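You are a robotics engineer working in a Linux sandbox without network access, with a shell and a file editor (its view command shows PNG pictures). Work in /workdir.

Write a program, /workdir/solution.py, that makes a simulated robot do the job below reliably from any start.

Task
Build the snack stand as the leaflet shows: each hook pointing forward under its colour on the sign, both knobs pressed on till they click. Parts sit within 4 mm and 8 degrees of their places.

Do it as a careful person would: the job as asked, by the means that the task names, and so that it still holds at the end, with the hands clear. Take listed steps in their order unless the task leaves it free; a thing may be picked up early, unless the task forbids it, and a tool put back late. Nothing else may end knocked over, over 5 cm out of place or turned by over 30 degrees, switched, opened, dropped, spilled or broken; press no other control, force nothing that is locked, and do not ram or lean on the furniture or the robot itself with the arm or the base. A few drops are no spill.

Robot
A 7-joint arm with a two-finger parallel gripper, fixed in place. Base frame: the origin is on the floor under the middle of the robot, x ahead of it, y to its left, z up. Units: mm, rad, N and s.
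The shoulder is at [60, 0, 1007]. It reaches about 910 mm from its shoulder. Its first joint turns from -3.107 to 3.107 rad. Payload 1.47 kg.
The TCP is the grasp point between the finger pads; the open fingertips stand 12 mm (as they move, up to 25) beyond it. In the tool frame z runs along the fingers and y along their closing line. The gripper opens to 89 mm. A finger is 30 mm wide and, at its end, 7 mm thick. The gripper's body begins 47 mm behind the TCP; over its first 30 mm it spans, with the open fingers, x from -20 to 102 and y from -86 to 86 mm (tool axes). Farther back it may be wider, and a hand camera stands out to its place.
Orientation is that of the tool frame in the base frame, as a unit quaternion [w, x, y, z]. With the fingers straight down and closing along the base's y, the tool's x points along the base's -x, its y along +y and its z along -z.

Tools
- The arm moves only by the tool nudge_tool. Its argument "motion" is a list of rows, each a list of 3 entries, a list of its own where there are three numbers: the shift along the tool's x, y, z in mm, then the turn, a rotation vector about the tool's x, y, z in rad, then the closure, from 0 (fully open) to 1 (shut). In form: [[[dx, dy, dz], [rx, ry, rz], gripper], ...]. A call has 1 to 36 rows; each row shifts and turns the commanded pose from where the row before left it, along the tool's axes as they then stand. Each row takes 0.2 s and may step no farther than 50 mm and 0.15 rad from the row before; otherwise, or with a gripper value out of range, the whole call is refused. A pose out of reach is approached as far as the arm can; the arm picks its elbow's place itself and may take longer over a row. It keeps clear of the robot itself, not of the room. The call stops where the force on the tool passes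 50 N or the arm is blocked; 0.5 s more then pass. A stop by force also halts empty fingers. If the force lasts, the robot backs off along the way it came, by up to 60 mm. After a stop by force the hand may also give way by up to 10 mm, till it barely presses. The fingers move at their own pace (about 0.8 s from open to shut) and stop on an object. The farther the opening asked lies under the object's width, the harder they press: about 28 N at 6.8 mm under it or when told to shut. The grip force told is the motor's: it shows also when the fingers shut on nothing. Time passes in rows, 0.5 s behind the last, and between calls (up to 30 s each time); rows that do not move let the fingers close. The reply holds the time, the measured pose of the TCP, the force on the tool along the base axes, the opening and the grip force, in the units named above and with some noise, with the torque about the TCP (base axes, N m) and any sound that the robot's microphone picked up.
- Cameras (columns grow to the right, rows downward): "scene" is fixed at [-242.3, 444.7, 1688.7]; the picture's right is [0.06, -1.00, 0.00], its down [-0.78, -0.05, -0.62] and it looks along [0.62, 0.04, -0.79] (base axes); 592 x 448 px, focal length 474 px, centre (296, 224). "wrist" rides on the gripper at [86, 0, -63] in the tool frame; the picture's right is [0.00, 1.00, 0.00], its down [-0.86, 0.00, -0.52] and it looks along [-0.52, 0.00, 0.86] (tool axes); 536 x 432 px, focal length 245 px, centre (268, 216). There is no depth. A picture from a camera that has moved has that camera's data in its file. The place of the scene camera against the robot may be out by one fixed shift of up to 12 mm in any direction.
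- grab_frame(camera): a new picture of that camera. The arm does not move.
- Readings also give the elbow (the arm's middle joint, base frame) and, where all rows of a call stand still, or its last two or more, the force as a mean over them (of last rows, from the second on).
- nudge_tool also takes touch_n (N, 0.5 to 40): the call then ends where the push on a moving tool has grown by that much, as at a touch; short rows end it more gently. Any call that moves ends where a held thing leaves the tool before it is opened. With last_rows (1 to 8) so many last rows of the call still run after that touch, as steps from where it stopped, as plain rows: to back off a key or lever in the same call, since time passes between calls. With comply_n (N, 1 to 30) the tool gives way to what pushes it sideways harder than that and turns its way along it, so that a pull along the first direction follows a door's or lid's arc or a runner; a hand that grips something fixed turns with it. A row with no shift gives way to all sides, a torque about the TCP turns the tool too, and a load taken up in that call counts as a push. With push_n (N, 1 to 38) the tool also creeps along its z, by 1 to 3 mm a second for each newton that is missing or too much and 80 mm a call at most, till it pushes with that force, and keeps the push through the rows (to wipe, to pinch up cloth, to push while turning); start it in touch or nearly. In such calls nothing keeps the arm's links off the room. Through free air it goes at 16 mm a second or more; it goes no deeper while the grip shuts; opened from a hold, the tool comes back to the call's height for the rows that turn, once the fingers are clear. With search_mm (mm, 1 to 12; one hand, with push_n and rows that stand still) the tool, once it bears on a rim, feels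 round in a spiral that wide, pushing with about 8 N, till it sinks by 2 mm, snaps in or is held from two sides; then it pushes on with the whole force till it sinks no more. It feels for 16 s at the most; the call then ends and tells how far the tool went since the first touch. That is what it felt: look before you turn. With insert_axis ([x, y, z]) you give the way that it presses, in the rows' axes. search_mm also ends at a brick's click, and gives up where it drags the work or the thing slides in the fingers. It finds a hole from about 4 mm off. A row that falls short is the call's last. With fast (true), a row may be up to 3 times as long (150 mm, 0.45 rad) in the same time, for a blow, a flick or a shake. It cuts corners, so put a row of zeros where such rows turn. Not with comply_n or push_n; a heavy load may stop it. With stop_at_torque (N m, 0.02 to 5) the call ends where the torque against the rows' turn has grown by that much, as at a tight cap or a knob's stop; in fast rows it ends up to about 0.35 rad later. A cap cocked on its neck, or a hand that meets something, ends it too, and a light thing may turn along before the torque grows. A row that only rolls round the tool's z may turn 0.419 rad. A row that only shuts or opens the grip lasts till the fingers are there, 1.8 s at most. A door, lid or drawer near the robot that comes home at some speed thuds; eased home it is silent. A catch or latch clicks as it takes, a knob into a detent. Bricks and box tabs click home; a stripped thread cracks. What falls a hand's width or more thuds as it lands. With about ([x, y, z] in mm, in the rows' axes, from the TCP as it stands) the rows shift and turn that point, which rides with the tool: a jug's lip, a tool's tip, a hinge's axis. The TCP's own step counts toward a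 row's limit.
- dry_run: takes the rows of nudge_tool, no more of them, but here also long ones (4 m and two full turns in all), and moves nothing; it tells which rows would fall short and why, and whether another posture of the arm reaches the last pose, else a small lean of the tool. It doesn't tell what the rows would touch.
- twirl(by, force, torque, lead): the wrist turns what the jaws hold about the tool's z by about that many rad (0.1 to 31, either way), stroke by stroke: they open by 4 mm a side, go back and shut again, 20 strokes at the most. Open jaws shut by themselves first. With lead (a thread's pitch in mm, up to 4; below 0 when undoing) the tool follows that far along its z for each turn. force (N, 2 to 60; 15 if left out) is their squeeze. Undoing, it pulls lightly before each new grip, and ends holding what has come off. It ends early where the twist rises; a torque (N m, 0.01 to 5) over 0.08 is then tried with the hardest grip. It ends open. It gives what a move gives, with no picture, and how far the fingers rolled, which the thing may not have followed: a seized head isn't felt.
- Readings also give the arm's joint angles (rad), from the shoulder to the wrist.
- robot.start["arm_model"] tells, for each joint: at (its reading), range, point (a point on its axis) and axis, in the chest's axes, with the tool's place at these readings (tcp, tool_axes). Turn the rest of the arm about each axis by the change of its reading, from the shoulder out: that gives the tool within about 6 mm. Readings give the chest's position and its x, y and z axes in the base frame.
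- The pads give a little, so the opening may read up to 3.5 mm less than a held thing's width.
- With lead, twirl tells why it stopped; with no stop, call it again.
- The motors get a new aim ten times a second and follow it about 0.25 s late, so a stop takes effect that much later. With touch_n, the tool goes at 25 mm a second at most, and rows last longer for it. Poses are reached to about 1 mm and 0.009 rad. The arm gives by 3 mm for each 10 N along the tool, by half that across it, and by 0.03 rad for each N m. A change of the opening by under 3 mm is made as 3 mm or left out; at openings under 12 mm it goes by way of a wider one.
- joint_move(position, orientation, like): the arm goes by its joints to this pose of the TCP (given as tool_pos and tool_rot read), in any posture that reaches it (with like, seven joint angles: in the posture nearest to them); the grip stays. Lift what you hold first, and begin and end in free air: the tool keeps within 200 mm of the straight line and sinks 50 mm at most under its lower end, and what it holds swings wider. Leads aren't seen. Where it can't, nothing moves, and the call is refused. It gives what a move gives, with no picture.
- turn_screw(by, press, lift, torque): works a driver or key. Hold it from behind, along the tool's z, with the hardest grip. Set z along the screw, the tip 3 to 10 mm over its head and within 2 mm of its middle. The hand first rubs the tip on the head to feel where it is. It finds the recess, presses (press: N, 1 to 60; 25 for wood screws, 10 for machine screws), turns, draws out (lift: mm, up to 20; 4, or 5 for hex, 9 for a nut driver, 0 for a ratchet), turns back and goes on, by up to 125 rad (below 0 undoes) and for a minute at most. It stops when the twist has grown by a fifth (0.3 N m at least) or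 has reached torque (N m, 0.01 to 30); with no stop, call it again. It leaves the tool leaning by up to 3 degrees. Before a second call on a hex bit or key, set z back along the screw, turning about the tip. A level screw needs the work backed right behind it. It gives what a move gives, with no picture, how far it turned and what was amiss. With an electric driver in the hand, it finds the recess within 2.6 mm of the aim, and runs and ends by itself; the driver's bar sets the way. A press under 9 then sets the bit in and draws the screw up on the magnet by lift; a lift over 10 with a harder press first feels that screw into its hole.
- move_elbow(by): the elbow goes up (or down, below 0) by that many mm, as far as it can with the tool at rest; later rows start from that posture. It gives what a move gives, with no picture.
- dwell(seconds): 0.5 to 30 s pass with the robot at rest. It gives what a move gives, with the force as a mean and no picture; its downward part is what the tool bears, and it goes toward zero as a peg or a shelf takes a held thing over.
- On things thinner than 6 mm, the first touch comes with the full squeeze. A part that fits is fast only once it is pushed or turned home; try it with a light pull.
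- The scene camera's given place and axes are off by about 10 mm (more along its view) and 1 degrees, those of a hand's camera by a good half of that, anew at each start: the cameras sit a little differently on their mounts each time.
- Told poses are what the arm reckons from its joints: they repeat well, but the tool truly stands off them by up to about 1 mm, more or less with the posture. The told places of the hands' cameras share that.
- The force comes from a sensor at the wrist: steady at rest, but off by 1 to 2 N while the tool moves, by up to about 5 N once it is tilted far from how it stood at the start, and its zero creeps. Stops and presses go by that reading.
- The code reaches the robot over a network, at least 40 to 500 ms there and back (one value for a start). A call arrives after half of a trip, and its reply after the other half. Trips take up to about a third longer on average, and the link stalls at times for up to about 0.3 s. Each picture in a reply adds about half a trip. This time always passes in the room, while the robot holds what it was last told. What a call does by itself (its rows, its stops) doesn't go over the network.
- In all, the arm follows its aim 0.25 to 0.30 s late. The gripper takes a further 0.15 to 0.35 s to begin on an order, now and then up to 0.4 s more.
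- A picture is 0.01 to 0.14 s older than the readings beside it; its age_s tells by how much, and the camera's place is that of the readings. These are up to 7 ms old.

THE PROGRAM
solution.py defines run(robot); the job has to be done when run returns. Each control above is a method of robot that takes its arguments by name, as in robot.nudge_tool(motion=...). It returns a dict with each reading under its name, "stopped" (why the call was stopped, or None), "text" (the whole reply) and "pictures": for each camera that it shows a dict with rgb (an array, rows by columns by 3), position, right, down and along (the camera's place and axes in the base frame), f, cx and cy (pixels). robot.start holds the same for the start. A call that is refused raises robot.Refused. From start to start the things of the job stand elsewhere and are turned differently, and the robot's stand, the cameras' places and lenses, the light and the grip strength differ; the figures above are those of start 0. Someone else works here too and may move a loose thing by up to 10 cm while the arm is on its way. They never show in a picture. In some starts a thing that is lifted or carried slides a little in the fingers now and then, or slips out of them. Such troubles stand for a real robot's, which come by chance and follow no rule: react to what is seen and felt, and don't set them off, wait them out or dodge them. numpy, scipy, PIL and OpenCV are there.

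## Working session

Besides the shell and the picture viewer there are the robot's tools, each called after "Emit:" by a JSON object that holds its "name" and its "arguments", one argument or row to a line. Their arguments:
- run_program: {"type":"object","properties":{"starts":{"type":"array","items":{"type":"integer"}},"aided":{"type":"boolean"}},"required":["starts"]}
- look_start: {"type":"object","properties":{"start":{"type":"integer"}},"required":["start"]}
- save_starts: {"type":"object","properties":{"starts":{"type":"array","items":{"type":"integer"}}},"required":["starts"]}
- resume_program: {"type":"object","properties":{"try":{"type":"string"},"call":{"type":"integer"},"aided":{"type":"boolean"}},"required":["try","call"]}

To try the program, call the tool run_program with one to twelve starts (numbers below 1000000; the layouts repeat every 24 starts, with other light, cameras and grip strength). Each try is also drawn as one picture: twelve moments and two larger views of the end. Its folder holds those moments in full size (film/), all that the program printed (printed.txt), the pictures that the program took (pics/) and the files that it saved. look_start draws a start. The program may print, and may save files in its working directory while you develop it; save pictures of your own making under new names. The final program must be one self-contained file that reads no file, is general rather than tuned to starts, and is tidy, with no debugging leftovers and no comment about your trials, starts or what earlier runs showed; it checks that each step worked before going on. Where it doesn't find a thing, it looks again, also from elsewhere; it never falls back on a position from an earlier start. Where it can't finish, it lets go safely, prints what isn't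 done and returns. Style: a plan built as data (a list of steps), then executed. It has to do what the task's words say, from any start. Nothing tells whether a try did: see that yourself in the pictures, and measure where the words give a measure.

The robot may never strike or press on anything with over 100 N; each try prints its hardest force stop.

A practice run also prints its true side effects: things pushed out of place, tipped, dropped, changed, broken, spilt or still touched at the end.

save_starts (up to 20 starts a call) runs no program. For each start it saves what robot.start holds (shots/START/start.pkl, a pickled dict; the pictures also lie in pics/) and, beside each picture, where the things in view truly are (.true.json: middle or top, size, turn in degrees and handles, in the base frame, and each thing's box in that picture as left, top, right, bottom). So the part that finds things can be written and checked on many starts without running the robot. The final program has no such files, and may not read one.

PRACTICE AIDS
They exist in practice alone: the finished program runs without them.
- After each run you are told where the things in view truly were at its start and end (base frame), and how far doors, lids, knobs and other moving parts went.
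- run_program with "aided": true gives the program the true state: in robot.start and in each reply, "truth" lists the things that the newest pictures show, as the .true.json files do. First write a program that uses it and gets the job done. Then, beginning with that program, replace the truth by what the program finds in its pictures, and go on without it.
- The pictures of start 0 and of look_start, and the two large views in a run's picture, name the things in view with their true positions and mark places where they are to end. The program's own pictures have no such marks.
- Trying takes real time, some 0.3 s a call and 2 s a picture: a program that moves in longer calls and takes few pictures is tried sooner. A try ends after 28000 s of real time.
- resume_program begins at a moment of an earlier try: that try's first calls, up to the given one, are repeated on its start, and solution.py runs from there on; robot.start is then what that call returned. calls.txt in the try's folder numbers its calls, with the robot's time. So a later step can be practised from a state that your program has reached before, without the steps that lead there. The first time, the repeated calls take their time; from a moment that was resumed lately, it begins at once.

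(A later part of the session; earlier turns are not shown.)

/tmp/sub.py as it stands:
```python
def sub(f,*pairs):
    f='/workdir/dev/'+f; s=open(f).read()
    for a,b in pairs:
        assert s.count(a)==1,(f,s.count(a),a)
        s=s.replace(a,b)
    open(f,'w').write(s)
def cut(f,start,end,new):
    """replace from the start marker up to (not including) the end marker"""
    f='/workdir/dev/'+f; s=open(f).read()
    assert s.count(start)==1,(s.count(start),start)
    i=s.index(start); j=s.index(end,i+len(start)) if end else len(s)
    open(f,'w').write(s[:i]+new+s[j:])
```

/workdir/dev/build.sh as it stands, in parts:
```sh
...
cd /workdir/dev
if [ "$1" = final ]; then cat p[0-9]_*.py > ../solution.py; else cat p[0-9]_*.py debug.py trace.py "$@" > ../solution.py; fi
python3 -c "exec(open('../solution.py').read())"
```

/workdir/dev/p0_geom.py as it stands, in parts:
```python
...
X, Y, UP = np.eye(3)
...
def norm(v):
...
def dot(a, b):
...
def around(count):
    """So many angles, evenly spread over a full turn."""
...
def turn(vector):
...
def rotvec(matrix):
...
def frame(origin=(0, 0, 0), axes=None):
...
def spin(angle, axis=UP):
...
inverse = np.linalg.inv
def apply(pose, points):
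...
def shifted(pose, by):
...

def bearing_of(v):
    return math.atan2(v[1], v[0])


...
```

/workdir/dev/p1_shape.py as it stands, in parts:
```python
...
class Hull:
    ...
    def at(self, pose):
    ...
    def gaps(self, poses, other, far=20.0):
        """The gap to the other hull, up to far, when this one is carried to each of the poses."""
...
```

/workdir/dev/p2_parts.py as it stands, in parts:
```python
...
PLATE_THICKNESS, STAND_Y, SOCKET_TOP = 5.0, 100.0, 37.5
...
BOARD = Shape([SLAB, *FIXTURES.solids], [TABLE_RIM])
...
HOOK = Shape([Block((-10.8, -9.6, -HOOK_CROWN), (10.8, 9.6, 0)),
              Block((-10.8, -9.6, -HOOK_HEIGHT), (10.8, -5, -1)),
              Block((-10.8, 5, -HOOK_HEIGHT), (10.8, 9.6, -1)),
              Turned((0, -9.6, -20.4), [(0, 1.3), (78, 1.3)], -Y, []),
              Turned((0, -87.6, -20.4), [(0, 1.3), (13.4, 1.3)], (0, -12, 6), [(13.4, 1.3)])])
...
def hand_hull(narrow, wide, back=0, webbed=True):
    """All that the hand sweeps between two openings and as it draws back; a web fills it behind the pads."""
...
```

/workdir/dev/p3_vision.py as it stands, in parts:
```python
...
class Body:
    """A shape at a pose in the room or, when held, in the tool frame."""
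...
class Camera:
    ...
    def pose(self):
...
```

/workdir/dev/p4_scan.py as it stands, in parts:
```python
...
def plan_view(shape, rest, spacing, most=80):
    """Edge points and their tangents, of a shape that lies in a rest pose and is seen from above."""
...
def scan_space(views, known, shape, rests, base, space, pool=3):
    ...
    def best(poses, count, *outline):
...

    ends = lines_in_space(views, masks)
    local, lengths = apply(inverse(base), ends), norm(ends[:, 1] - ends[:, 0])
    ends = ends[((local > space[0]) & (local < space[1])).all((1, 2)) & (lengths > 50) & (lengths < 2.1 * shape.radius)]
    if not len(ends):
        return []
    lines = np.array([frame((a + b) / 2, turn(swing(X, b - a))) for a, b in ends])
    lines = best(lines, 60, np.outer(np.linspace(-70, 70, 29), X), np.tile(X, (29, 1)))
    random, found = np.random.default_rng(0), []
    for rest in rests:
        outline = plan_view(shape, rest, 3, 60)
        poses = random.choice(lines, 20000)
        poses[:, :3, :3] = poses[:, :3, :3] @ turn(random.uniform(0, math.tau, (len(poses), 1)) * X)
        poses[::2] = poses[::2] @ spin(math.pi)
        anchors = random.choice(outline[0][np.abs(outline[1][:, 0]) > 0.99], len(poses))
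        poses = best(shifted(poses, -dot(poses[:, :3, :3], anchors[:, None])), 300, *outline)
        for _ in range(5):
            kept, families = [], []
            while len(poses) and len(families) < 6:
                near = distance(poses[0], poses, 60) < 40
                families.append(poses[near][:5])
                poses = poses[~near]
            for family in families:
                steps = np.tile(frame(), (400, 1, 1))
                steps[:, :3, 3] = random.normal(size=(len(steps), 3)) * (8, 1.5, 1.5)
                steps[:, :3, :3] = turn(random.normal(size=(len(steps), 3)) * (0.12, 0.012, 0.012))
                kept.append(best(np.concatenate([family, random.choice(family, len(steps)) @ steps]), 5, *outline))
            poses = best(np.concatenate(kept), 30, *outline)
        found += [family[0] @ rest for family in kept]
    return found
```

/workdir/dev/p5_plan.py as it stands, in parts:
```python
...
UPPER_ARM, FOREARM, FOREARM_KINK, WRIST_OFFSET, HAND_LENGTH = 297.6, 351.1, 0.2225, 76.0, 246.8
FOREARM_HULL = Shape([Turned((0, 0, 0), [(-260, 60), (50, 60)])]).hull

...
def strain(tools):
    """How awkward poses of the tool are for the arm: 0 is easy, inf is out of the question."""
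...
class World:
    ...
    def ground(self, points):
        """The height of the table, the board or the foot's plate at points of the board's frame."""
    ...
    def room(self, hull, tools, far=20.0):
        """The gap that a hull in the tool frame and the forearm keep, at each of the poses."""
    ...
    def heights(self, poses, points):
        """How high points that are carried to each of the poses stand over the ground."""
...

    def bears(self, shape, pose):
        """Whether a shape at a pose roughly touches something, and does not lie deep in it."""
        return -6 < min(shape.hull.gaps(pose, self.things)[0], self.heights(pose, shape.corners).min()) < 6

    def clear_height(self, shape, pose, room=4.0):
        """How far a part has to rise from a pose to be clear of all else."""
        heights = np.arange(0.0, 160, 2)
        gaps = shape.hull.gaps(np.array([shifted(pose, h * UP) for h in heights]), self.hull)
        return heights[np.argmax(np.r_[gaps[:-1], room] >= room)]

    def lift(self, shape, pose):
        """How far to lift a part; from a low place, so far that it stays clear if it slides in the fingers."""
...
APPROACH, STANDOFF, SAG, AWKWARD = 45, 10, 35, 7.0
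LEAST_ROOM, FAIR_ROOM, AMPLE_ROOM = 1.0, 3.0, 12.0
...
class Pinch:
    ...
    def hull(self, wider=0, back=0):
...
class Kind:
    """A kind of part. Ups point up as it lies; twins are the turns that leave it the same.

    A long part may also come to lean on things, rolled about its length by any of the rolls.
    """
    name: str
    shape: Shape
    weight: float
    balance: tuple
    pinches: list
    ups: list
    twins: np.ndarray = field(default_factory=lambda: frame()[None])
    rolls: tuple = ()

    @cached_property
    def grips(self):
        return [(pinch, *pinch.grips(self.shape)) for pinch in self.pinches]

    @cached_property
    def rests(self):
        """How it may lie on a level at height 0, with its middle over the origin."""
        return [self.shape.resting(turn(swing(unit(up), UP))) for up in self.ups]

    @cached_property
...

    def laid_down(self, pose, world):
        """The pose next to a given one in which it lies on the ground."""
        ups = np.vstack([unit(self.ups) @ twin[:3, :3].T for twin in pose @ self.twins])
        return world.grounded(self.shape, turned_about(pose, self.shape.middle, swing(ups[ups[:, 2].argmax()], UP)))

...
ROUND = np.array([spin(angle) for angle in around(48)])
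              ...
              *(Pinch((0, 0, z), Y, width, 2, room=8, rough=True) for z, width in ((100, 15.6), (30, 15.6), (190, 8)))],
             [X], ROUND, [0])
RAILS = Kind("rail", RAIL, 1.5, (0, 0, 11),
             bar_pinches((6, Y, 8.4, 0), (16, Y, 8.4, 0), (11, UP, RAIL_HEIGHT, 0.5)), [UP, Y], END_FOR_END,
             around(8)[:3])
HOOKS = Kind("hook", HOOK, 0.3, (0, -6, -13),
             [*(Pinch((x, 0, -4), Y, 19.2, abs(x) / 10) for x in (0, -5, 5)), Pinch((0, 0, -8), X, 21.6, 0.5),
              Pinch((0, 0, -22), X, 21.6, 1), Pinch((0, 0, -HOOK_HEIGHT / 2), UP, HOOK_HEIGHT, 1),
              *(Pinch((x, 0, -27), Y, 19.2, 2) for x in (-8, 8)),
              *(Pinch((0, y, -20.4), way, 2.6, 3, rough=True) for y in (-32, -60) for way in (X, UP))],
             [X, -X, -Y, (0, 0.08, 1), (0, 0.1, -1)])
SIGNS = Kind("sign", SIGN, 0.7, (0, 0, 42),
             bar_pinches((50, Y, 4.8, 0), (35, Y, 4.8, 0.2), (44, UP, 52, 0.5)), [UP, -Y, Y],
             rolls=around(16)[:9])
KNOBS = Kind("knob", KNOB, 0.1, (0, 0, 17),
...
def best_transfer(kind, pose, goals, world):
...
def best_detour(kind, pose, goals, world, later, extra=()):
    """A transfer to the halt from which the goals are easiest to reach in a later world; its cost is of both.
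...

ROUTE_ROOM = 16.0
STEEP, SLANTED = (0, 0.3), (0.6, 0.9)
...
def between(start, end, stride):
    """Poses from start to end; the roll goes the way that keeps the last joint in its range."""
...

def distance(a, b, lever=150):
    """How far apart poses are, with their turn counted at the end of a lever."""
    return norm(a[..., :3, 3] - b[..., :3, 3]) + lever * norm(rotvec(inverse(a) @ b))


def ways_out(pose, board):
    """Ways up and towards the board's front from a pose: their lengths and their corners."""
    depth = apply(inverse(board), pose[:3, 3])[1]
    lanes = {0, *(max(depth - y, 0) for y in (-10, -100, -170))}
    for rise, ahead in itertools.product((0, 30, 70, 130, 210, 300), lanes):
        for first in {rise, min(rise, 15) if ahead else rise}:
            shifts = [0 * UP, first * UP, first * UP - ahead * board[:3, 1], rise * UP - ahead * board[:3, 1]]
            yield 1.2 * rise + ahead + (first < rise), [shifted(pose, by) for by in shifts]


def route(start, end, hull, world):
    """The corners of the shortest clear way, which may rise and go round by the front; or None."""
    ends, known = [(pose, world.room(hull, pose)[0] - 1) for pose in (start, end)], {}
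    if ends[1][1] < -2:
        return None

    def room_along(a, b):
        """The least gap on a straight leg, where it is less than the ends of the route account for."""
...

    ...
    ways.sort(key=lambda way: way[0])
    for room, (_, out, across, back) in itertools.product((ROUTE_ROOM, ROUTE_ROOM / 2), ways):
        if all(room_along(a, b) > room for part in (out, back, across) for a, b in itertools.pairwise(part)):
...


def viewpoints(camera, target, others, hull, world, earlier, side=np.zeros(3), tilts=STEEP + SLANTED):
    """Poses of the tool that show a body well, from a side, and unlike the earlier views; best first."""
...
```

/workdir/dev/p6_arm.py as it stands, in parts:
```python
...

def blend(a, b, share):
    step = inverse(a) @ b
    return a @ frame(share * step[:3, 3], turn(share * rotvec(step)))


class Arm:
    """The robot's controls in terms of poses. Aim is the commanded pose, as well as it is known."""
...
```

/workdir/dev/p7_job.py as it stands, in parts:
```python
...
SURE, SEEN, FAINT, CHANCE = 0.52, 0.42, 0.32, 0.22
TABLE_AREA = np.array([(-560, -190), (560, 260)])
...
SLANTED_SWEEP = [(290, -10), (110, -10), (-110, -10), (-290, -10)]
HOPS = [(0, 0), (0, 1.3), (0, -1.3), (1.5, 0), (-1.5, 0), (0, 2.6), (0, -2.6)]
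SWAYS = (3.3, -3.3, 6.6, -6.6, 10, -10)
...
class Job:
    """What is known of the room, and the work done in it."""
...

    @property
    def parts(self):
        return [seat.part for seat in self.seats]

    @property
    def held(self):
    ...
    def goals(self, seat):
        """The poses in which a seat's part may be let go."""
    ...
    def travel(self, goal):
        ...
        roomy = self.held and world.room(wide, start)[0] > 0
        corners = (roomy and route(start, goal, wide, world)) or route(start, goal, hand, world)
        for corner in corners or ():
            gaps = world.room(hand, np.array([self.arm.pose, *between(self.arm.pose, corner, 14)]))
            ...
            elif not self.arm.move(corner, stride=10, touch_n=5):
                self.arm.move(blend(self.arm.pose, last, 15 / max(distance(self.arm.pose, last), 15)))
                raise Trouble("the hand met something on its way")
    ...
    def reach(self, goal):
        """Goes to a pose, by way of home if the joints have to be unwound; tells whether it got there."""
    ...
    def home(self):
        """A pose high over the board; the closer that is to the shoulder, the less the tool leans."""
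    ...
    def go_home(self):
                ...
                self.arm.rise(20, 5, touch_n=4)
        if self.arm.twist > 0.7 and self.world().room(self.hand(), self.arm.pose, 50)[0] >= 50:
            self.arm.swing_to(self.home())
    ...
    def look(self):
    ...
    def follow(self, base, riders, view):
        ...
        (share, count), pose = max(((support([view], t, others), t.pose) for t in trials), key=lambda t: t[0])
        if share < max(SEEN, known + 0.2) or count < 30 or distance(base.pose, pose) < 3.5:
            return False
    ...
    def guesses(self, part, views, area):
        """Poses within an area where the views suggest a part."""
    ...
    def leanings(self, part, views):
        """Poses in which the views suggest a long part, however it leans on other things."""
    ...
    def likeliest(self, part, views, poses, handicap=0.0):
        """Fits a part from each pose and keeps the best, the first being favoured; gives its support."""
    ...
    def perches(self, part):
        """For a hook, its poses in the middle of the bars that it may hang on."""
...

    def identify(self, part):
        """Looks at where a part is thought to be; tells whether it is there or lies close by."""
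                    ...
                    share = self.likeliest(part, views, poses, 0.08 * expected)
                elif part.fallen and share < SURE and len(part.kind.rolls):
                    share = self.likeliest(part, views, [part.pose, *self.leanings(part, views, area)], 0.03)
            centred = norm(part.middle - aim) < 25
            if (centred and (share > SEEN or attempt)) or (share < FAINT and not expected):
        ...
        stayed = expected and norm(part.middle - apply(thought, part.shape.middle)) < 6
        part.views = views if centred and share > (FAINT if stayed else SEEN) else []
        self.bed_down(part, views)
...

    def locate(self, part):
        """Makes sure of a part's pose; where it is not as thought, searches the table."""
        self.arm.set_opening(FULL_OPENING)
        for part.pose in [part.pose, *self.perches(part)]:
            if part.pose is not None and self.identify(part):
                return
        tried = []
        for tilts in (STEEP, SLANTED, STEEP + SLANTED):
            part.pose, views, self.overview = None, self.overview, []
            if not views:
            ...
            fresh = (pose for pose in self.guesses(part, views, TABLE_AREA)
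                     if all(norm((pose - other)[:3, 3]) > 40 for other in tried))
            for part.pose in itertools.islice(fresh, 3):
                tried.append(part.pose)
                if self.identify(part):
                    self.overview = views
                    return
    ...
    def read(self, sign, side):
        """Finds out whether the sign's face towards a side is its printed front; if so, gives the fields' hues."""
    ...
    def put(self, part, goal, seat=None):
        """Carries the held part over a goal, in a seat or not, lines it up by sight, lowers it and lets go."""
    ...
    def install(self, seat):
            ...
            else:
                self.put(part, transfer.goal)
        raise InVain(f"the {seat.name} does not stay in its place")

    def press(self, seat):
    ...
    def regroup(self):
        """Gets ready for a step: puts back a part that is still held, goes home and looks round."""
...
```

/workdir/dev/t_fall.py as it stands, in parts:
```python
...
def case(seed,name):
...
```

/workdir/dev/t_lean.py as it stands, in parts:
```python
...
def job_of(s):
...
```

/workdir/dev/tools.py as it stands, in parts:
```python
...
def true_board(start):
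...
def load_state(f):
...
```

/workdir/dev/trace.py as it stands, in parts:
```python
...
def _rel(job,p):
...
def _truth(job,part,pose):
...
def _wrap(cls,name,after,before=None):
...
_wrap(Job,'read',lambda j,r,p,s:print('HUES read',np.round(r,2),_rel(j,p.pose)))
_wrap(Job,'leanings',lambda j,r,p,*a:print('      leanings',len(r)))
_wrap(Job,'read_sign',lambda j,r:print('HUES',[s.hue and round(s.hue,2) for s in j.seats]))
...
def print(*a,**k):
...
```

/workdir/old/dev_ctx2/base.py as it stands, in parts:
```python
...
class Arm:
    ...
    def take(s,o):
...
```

```bash
cd /workdir/dev; cat > /tmp/e14.py <<'EOF'
exec(open('/tmp/sub.py').read())
cut('p4_scan.py','    random, found = np.random.default_rng(0), []',None,'''    random, found = np.random.default_rng(0), []
    steps = np.array([frame(step[:3], turn(step[3:]))
                      for step in random.normal(size=(500, 6)) * (8, 1.5, 1.5, 0.12, 0.012, 0.012)])
    for rest in rests:
        outline = plan_view(shape, rest, 3, 60)
        poses = random.choice(lines, 20000)
        poses[:, :3, :3] = poses[:, :3, :3] @ turn(random.uniform(0, math.tau, (len(poses), 1)) * X)
        poses[::2] = poses[::2] @ spin(math.pi)
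        anchors = random.choice(outline[0][np.abs(outline[1][:, 0]) > 0.99], len(poses))
        poses = best(shifted(poses, -dot(poses[:, :3, :3], anchors[:, None])), 2000, *outline)
        for _ in range(5):
            if len(poses):
                family, poses = poses[:1], poses[distance(poses[0], poses, 60) > 50]
                for _ in range(4):
                    family = best(np.concatenate([family, random.choice(family, len(steps)) @ steps]), 5, *outline)
                found.append(family[0] @ rest)
    return found
''')
cut('p5_plan.py','    @cached_property\n    def leanings','    def laid_down','''    @property
    def long(self):
        return self.shape.radius > 100

''')
sub('p5_plan.py',
('''    """A kind of part. Ups point up as it lies; twins are the turns that leave it the same.

    A long part may also come to lean on things, rolled about its length by any of the rolls.
    """''','''    """A kind of part. Ups point up as it lies; twins are the turns that leave it the same."""'''),
('    rolls: tuple = ()\n',''),('[X], ROUND, [0])','[X], ROUND)'),
('END_FOR_END,\n             around(8)[:3])','END_FOR_END)'),
('[UP, -Y, Y],\n             rolls=around(16)[:9])','[UP, -Y, Y])'),
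('[(-260, 60), (50, 60)]','[(-260, 72), (50, 72)]'),
('''    lanes = {0, *(max(depth - y, 0) for y in (-10, -100, -170))}''','''    lanes = {0, *(max(depth - y, 0) for y in (-10, -100, -170)), -25 * (depth > STAND_Y)}'''),
('''1.2 * rise + ahead + (first < rise)''','''1.2 * rise + abs(ahead) + (first < rise)'''),
('''Ways up and towards the board's front from a pose''','''Ways up, and towards the board's front or a little back, from a pose'''),
('(ROUTE_ROOM, ROUTE_ROOM / 2), ways','(ROUTE_ROOM, ROUTE_ROOM / 2, FAIR_ROOM), ways'),
)
sub('p7_job.py',
('''                elif part.fallen and share < SURE and len(part.kind.rolls):
                    share = self.likeliest(part, views, [part.pose, *self.leanings(part, views, area)], 0.03)
''','''                elif part.fallen and part.kind.long and share < SURE:
                    share = self.likeliest(part, views, [part.pose, *self.leanings(part, views)], 0.03)
'''),
('def identify(self, part):','def identify(self, part, least=SEEN):'),
('(FAINT if stayed else SEEN)','(FAINT if stayed else least)'),
('''    def locate(self, part):''','''    def spotted(self, part):
        """The pose, if any, in which a long part that fell shows from a safe height: it may stand up anywhere."""
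        thought, views = part.pose, []
        for offset in LOOKOUTS:
            if self.reach(shifted(self.home(), self.board.pose[:3, :3] @ offset)):
                views.append(self.look())
        if len(views) < 2:
            return []
        share = self.likeliest(part, views, [*self.guesses(part, views, TABLE_AREA)[:4], *self.leanings(part, views),
                                             *([] if thought is None else [thought])])
        found, part.pose = part.pose, thought
        return [found] if share > FAINT else []

    def locate(self, part):'''),
('''        for part.pose in [part.pose, *self.perches(part)]:
''','''        hints = self.spotted(part) if part.fallen and part.kind.long else self.perches(part)
        for part.pose in [*hints, part.pose] if part.kind.long else [part.pose, *hints]:
'''),
('''        for tilts in (STEEP, SLANTED, STEEP + SLANTED):
''','''        for tilts, least in ((STEEP, SEEN), (SLANTED, SEEN), (STEEP + SLANTED, FAINT)):
'''),
('''                     if all(norm((pose - other)[:3, 3]) > 40 for other in tried))''','''                     if least < SEEN or all(norm((pose - other)[:3, 3]) > 40 for other in tried))'''),
('''                if self.identify(part):
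                    self.overview''','''                if self.identify(part, least):
                    self.overview'''),
('HOPS = [(0, 0)','LOOKOUTS = [(0, 0, 0), (-150, -20, 0), (0, 30, 50), (150, -20, 0)]\nHOPS = [(0, 0)'),
('''                self.put(part, transfer.goal)
        raise InVain''','''                self.put(part, transfer.goal)
                self.regroup()
        raise InVain'''),
('distance(base.pose, pose) < 3.5','distance(base.pose, pose) < 4.5'),
)
sub('trace.py',("_wrap(Job,'leanings'","_wrap(Job,'spotted',lambda j,r,p:print('IDENT spotted',p.kind.name,[(_rel(j,q),_truth(j,p,q)) for q in r]))\n_wrap(Job,'leanings'"))
EOF
python3 /tmp/e14.py; OMP_NUM_THREADS=1 python3 t_lean2.py "029_start28|fit the sign: INJECTED|6|0,1,2" "029_start43|fit the left post: INJECTED|0|0,1,2" "025_start25|fit the sign: INJECTED|6|1,2" "025_start38|post: INJECTED|0|1,2,3,4" 2>&1 | grep -v "^     " | cut -c1-160
cat > /tmp/d2.py <<'EOF'
exec(open('/workdir/dev/t_lean.py').read().split("if __name__")[0])
for n in (0,1,2,3,12,14,18,19,23):
    job=Job.__new__(Job); job.board=Body(BOARD,true_board(n))
    print(n,[round(float(strain(shifted(job.home(),job.board.pose[:3,:3]@o))),1) for o in LOOKOUTS])
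s=load_state(sorted(glob.glob('/workdir/runs/029_start36/s4[0-2]*_ident.pkl'))[1]); job=job_of(s); seat=job.seats[4]
part=[p for p in job.parts if p.kind is HOOKS and norm(apply(inverse(s.board.pose),p.middle)[:2]-[82,130])<10][0]
world=job.world(part); d=best_detour(HOOKS,part.pose,job.goals(seat),world,world); print(d.cost,d.pinch.point)
start=shifted(d.take,world.lift(HOOK,part.pose)*UP); hull=hand_hull(3,3)+HOOK.hull.at(inverse(d.grip)); t=time.time()
r=route(start,shifted(d.goal@d.grip,45*UP),hull,world); print(world.lift(HOOK,part.pose),r and [apply(inverse(s.board.pose),p[:3,3]).round().tolist() for p in [start,*r]],time.time()-t)
EOF
OMP_NUM_THREADS=1 python3 /tmp/d2.py
```

```text
029_start28 [463, 466, 468]  est-true [38.5, -14.7, -85.5] true [-146.0, 2.0, 100.0] yaw -58.0 tilt 90
  ->0.72 [-147.    2.   99.] tilt 90 5 s + 1 s
029_start43 [81, 84, 89]  est-true [-27.5, -78.7, -111.6] true [204.0, 85.0, 149.0] yaw -83.0 tilt 16
025_start25 [432, 435, 437]  est-true [2.0, 16.7, 97.1] true [-245.0, 87.0, 36.0] yaw -56.0 tilt 39
  ->0.81 [-244.   89.   37.] tilt 38 3 s + 0 s
025_start38 [110, 113, 115, 118, 120]  est-true [0.2, 0.4, 2.2] true [-219.0, 26.0, 10.0] yaw 68.0 tilt 93
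  ->0.56 [-219.   26.   10.] tilt 92 2 s + 1 s
0 [0.0, 0.0, 0.0, 0.0]
1 [0.0, 0.0, 0.0, 0.0]
2 [0.0, 0.0, 0.0, 0.0]
3 [0.0, 0.0, 0.0, 0.0]
12 [0.0, 0.0, 0.0, 0.0]
14 [0.0, 0.0, 0.0, 0.0]
18 [0.0, 0.1, 0.0, 0.0]
19 [0.0, 0.0, 0.0, 0.0]
23 [0.0, 0.0, 0.0, 0.0]
45.963149751612306 (0, -32, -20.4)
47.0 None 2.0418381690979004
```

```bash
cd /workdir/dev; cat >> /tmp/d2.py <<'EOF'
print((inverse(s.board.pose)@start).round(2))
for dv in (0,25,50):
  P=np.array([shifted(start,h*UP+dv*s.board.pose[:3,1]) for h in range(0,260,20)])
  print(dv,'hand',world.room(hand_hull(3,3),P).round().tolist(),'\n   hook',world.room(HOOK.hull.at(inverse(d.grip)),P).round().tolist(),'\n   strain',strain(P).round(1).tolist())
EOF
OMP_NUM_THREADS=1 python3 /tmp/d2.py | tail -14; sed 's/^ims=\[\]/ims=[]; World.bears=lambda *a:True/' t_lean2.py > /tmp/t3.py; OMP_NUM_THREADS=1 python3 /tmp/t3.py "029_start43|fit the left post: INJECTED|0|0,1,2" "029_start43|fit the left post: INJECTED|0|1,2" "029_start43|fit the left post: INJECTED|0|0,1"
```

```text
47.0 None 1.6431684494018555
[[ -0.23   0.97   0.05  76.45]
 [  0.9    0.23  -0.37 128.12]
 [ -0.37  -0.04  -0.93  84.89]
 [  0.     0.     0.     1.  ]]
0 hand [3.0, 10.0, 7.0, 12.0, 5.0, -0.0, -0.0, 18.0, 20.0, 20.0, 20.0, 20.0, 20.0] 
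   hook [13.0, 13.0, 13.0, 13.0, 9.0, -4.0, -4.0, 7.0, 16.0, 16.0, 16.0, 17.0, 20.0] 
   strain [0.0, 0.0, 0.0, 0.0, 0.0, 0.1, 0.2, 0.3, 0.5, 0.8, 1.1, inf, inf]
25 hand [15.0, 15.0, 15.0, 15.0, 15.0, 15.0, 15.0, 15.0, 15.0, 15.0, 15.0, 15.0, 15.0] 
   hook [8.0, 8.0, 8.0, 8.0, 8.0, -8.0, -7.0, 5.0, 12.0, 12.0, 12.0, 14.0, 20.0] 
   strain [0.1, 0.2, 0.2, 0.3, 0.5, 0.6, 0.8, 1.1, inf, inf, inf, inf, inf]
50 hand [-10.0, -10.0, -10.0, -10.0, -10.0, -10.0, -10.0, -10.0, -10.0, -10.0, -10.0, -10.0, -10.0] 
   hook [20.0, 20.0, 20.0, 20.0, 17.0, 17.0, 18.0, 20.0, 20.0, 20.0, 20.0, 20.0, 20.0] 
   strain [0.7, 0.8, 1.0, 1.1, inf, inf, inf, inf, inf, inf, inf, inf, inf]
029_start43 [81, 84, 89]  est-true [-27.5, -78.7, -111.6] true [204.0, 85.0, 149.0] yaw -83.0 tilt 16
     [206.  86. 150.] tilt 16 0.52/80
     [206.  86. 150.] tilt 16 0.52/80
     [206.  86. 150.] tilt 16 0.51/78
     [206.  86. 150.] tilt 16 0.51/79
     [205.  86. 150.] tilt 16 0.51/79
  ->0.52 [206.  86. 150.] tilt 16 2 s + 1 s
029_start43 [81, 84, 89]  est-true [-27.5, -78.7, -111.6] true [204.0, 85.0, 149.0] yaw -83.0 tilt 16
     [205.  85. 150.] tilt 15 0.54/62
     [205.  85. 150.] tilt 15 0.55/62
     [215. -15. 220.] tilt 40 0.20/72
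     [216. -15. 221.] tilt 40 0.19/72
     [205.  85. 150.] tilt 15 0.51/61
  ->0.54 [205.  85. 150.] tilt 15 1 s + 0 s
029_start43 [81, 84, 89]  est-true [-27.5, -78.7, -111.6] true [204.0, 85.0, 149.0] yaw -83.0 tilt 16
     [ -93. -191.   95.] tilt 129 0.33/46
     [ -90. -192.   78.] tilt 49 0.19/49
     [ -83. -174.  101.] tilt 52 0.20/51
     [ -26. -123.  135.] tilt 49 0.24/54
     [ -89. -195.   79.] tilt 50 0.23/51
  ->0.32 [ -93. -191.   94.] tilt 129 1 s + 0 s
```

```bash
cd /workdir/dev; cat > /tmp/e15.py <<'EOF'
exec(open('/tmp/sub.py').read())
cut('p5_plan.py','    def bears(','    def clear_height','''    def bears(self, shape, pose):
        """Whether a shape at a pose roughly touches something, and does not lie deep in the ground."""
        height = self.heights(pose, shape.corners).min()
        return height > -6 and min(height, shape.hull.gaps(pose, self.things)[0]) < 6

''')
EOF
python3 /tmp/e15.py; cat > t_fall2.py <<'EOF'
"""as t_fall, with the routes"""
exec(open('/workdir/dev/t_fall.py').read().split("if __name__")[0])
for seed in range(int(sys.argv[1]),int(sys.argv[1])+int(sys.argv[2])):
    for name in sys.argv[3:]:
        n,B,kind,pose,goals,W,lean=case(seed,name); t=time.time(); txt=f"{name} seed {seed} n={n} at {apply(inverse(B),apply(pose,kind.shape.middle)).round().tolist()} up {pose[2,:3].round(2).tolist()} {'lean' if lean else ''}:"
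        job=Job.__new__(Job); job.board=Body(BOARD,B); home=job.home()
        for hop in range(6):
            tr=best_transfer(kind,pose,goals,W); via=False
            if tr.cost>AWKWARD:
                d=best_detour(kind,pose,goals,W,W,[goals@spin(math.pi)])
                if d.cost<tr.cost: tr,via=d,True
            if tr.goal is None: txt+=' NOGRIP'; break
            o=round(tr.pinch.width+tr.pinch.room); w=round(tr.pinch.width); W2=copy.copy(W); W2.hull=W.hull+kind.shape.hull.at(pose)
            if route(home,tr.take@frame(-APPROACH*UP),hand_hull(o,o),W2) is None: txt+=' NOWAYIN'; break
            if route(shifted(tr.take,W.lift(kind.shape,pose)*UP),shifted(tr.goal@tr.grip,(W.clear_height(kind.shape,tr.goal)+STANDOFF)*UP),hand_hull(w,w)+kind.shape.hull.at(inverse(tr.grip)),W) is None: txt+=' NOWAYOUT'; break
            txt+=f" {'via' if via else 'ok'}({tr.cost:.0f}{'R' if tr.pinch.rough else ''})"; pose=tr.goal
            if not via: break
        else: txt+=' LOOP'
        print(txt,f'{time.time()-t:.0f}s',flush=True)
EOF
export OMP_NUM_THREADS=1; (timeout 560 python3 t_fall2.py 0 70 hook > /tmp/f1.txt 2>&1 &  timeout 560 python3 t_fall2.py 0 40 knob sign rail post > /tmp/f2.txt 2>&1; wait); for k in hook knob sign rail post; do echo $k $(cat /tmp/f[12].txt | grep -c "^$k"); done; cat /tmp/f[12].txt | grep "NO\|LOOP\|Error" | cut -c1-150
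```

```text
hook 0
knob 0
sign 0
rail 0
post 0
SyntaxError: unterminated string literal (detected at line 2)
SyntaxError: unterminated string literal (detected at line 2)
```

```bash
cd /workdir/dev; sed -i '2s/.*/exec(open("\/workdir\/dev\/t_fall.py").read().rsplit("if __name__",1)[0])/' t_fall2.py; export OMP_NUM_THREADS=1; (timeout 560 python3 t_fall2.py 0 70 hook > /tmp/f1.txt 2>&1 &  timeout 560 python3 t_fall2.py 0 40 knob sign rail post > /tmp/f2.txt 2>&1; wait); for k in hook knob sign rail post; do echo $k $(cat /tmp/f[12].txt | grep -c "^$k"); done; cat /tmp/f[12].txt | grep "NO\|LOOP\|Error" | cut -c1-150
```

```text
hook 70
knob 40
sign 40
rail 40
post 40
hook seed 12 n=12 at [-13.0, 105.0, 60.0] up [0.0, -1.0, 0.0] : NOWAYIN 3s
hook seed 21 n=5 at [63.0, 125.0, 24.0] up [-0.94, 0.34, 0.0] lean: NOWAYOUT 4s
hook seed 32 n=22 at [112.0, 65.0, 17.0] up [0.0, 0.08, 1.0] : NOGRIP 1s
hook seed 55 n=23 at [76.0, 86.0, 60.0] up [0.0, -1.0, 0.0] : NOWAYOUT 2s
knob seed 4 n=17 at [172.0, 183.0, 2.0] up [1.0, 0.0, 0.0] : NOWAYOUT 7s
rail seed 5 n=12 at [-72.0, 49.0, 14.0] up [0.0, 1.0, 0.0] : NOWAYIN 4s
sign seed 7 n=23 at [-44.0, 24.0, 14.0] up [0.0, -1.0, 0.0] : NOGRIP 1s
knob seed 10 n=17 at [-111.0, 181.0, 2.0] up [1.0, 0.0, 0.0] : NOGRIP 1s
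knob seed 12 n=12 at [-58.0, 123.0, 16.0] up [1.0, 0.0, 0.0] : NOGRIP 3s
sign seed 12 n=12 at [21.0, 106.0, 24.0] up [0.09, 1.0, 0.0] lean: NOWAYOUT 5s
sign seed 13 n=22 at [-39.0, 142.0, 29.0] up [-0.12, 0.99, 0.0] lean: NOWAYOUT 4s
sign seed 16 n=7 at [21.0, 96.0, 23.0] up [0.08, -1.0, 0.0] lean: NOWAYOUT 3s
rail seed 20 n=22 at [-125.0, 54.0, 14.0] up [0.0, 1.0, 0.0] : NOWAYIN 0s
knob seed 21 n=5 at [-21.0, 121.0, 19.0] up [0.0, 0.0, 1.0] : NOGRIP 4s
rail seed 26 n=22 at [-150.0, 138.0, 27.0] up [-0.14, 0.99, 0.0] lean: NOWAYOUT 8s
sign seed 33 n=22 at [-41.0, 159.0, 28.0] up [-0.22, 0.98, 0.0] lean: NOWAYOUT 5s
sign seed 34 n=0 at [-18.0, 79.0, 42.0] up [-0.22, 0.98, 0.0] lean: NOGRIP 1s
sign seed 35 n=1 at [99.0, 70.0, 36.0] up [0.18, 0.98, 0.0] lean: via(12) NOWAYIN 4s
sign seed 37 n=1 at [-33.0, 68.0, 21.0] up [0.09, 1.0, 0.0] lean: via(13) NOWAYIN 4s
```

```bash
cd /workdir/dev; cat > /tmp/e16.py <<'EOF'
exec(open('/tmp/sub.py').read())
sub('p5_plan.py',
(''', -25 * (depth > STAND_Y)}''','}'),
('''1.2 * rise + abs(ahead) + (first < rise)''','''1.2 * rise + ahead + (first < rise)'''),
('''Ways up, and towards the board's front or a little back, from a pose''','''Ways up and towards the board's front from a pose'''),
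('(ROUTE_ROOM, ROUTE_ROOM / 2, FAIR_ROOM), ways','(ROUTE_ROOM, ROUTE_ROOM / 2), ways'),
('ROUTE_ROOM = 16.0','ROUTE_ROOM, OPEN_ROOM = 16.0, 50.0'),
('''def distance(a, b, lever=150):
    """How far apart poses are, with their turn counted at the end of a lever."""
    return norm(a[..., :3, 3] - b[..., :3, 3]) + lever * norm(rotvec(inverse(a) @ b))


''',''),
('''def viewpoints(''','''def wriggle(pose, hull, world):
    """Small steps, found by chance, from a pose out into the open; only the pose itself where none are found."""
    random, paths, gap = np.random.default_rng(0), [[pose]], world.room(hull, pose, OPEN_ROOM)[0]
    for _ in range(2000 * (-1 < gap < OPEN_ROOM)):
        aim = pose @ frame(axes=turn(random.normal(0, 0.4, 3)))
        aim = shifted(aim, random.normal(100 * UP - 50 * world.board[:3, 1], 120))
        path = paths[distance(np.array([path[-1] for path in paths]), aim).argmin()]
        poses = between(path[-1], towards(path[-1], aim, 25), 6)
        gaps = world.room(hull, poses, OPEN_ROOM)
        if np.isfinite(strain(poses)).all() and (gaps > np.minimum(gap - 1 + distance(pose, poses) / 20, 6)).all():
            paths.append([*path, poses[-1]])
            if gaps[-1] >= OPEN_ROOM:
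                return paths[-1]
    return [pose]


def winding_route(start, end, hull, world):
    """Like a route, but it may wriggle out of a tight spot and into one."""
    out, back = wriggle(start, hull, world), wriggle(end, hull, world)[::-1]
    middle = route(out[-1], back[0], hull, world)
    return middle and out[1:] + middle + back[1:]


def viewpoints('''))
sub('p6_arm.py',('''def blend(a, b, share):
    step = inverse(a) @ b
    return a @ frame(share * step[:3, 3], turn(share * rotvec(step)))


''',''))
sub('p0_geom.py',('''def bearing_of(v):''','''def distance(a, b, lever=150):
    """How far apart poses are, with their turn counted at the end of a lever."""
    return norm(a[..., :3, 3] - b[..., :3, 3]) + lever * norm(rotvec(inverse(a) @ b))


def blend(a, b, share):
    step = inverse(a) @ b
    return a @ frame(share * step[:3, 3], turn(share * rotvec(step)))


def towards(a, b, most):
    """The pose on the way from one to another that is no farther from the first than given."""
    return blend(a, b, most / max(distance(a, b), most))


def bearing_of(v):'''))
sub('p7_job.py',
('''        corners = (roomy and route(start, goal, wide, world)) or route(start, goal, hand, world)
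''','''        corners = ((roomy and route(start, goal, wide, world)) or route(start, goal, hand, world)
                   or winding_route(start, goal, hand, world))
'''),
('blend(self.arm.pose, last, 15 / max(distance(self.arm.pose, last), 15))','towards(self.arm.pose, last, 15)'),
('self.arm.pose, 50)[0] >= 50','self.arm.pose, OPEN_ROOM)[0] >= OPEN_ROOM'))
EOF
python3 /tmp/e16.py; python3 - <<'EOF'
s=open('/workdir/dev/t_fall2.py').read()
s=s.replace('for seed in range(int(sys.argv[1]),int(sys.argv[1])+int(sys.argv[2])):\n    for name in sys.argv[3:]:','''def rt(*a):
    global txt
    r=route(*a)
    if r is None:
        t=time.time(); r=winding_route(*a); txt+=f' wind({r and len(r)},{time.time()-t:.0f}s)'
    return r
CASES=[(int(a.split(':')[1]),a.split(':')[0]) for a in sys.argv[1:]] if ':' in sys.argv[1] else [(s,n) for s in range(int(sys.argv[1]),int(sys.argv[1])+int(sys.argv[2])) for n in sys.argv[3:]]
if 1:
    for seed,name in CASES:''').replace('if route(','if rt(')
open('/workdir/dev/t_fall2.py','w').write(s)
EOF
export OMP_NUM_THREADS=1; (timeout 560 python3 t_fall2.py hook:12 hook:21 hook:55 knob:4 rail:5 sign:12 sign:13 > /tmp/f1.txt 2>&1 &  timeout 560 python3 t_fall2.py sign:16 rail:20 rail:26 sign:33 sign:35 sign:37 > /tmp/f2.txt 2>&1; wait); cat /tmp/f[12].txt | cut -c1-190
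```

```text
hook seed 12 n=12 at [-13.0, 105.0, 60.0] up [0.0, -1.0, 0.0] : wind(None,0s) NOWAYIN 2s
hook seed 21 n=5 at [63.0, 125.0, 24.0] up [-0.94, 0.34, 0.0] lean: wind(25,0s) via(8) ok(3) 3s
hook seed 55 n=23 at [76.0, 86.0, 60.0] up [0.0, -1.0, 0.0] : wind(12,0s) via(11R) ok(1) 1s
knob seed 4 n=17 at [172.0, 183.0, 2.0] up [1.0, 0.0, 0.0] : wind(14,0s) wind(19,0s) via(16R) ok(2) 5s
rail seed 5 n=12 at [-72.0, 49.0, 14.0] up [0.0, 1.0, 0.0] : wind(None,0s) NOWAYIN 3s
sign seed 12 n=12 at [21.0, 106.0, 24.0] up [0.09, 1.0, 0.0] lean: wind(None,3s) NOWAYOUT 7s
sign seed 13 n=22 at [-39.0, 142.0, 29.0] up [-0.12, 0.99, 0.0] lean: wind(None,3s) NOWAYOUT 6s
sign seed 16 n=7 at [21.0, 96.0, 23.0] up [0.08, -1.0, 0.0] lean: wind(None,1s) NOWAYOUT 3s
rail seed 20 n=22 at [-125.0, 54.0, 14.0] up [0.0, 1.0, 0.0] : wind(None,0s) NOWAYIN 1s
rail seed 26 n=22 at [-150.0, 138.0, 27.0] up [-0.14, 0.99, 0.0] lean: wind(26,0s) ok(7) 6s
sign seed 33 n=22 at [-41.0, 159.0, 28.0] up [-0.22, 0.98, 0.0] lean: wind(None,3s) NOWAYOUT 6s
sign seed 35 n=1 at [99.0, 70.0, 36.0] up [0.18, 0.98, 0.0] lean: via(12) wind(6,1s) ok(3) 4s
sign seed 37 n=1 at [-33.0, 68.0, 21.0] up [0.09, 1.0, 0.0] lean: via(13) wind(6,1s) ok(3) 4s
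```

```bash
cd /workdir; wc -l dev/p*.py; ls dev; ls | head -50
```

```text
   113 dev/p0_geom.py
   162 dev/p1_shape.py
   104 dev/p2_parts.py
   245 dev/p3_vision.py
   143 dev/p4_scan.py
   423 dev/p5_plan.py
   127 dev/p6_arm.py
   741 dev/p7_job.py
  2058 total
build.sh
debug.py
env.py
exp1.py
exp2.py
hist2.py
inject.py
mkresume.py
mont.py
moves.py
only_stock.py
only_survey.py
p0_geom.py
p1_shape.py
p2_parts.py
p3_vision.py
p4_scan.py
p5_plan.py
p6_arm.py
p7_job.py
t2.sh
t_detour.py
t_drops.py
t_edge.py
t_fall.py
t_fall2.py
t_flip.py
t_held.py
t_ident.py
t_ident_show.py
t_lean.py
t_lean2.py
t_plan.py
t_slide.py
t_slide_show.py
t_tint.py
tools.py
tr.sh
trace.py
vpics.py
vstate.py
bak
dev
old
pics
runs
shots
solution.py
start0
v
```

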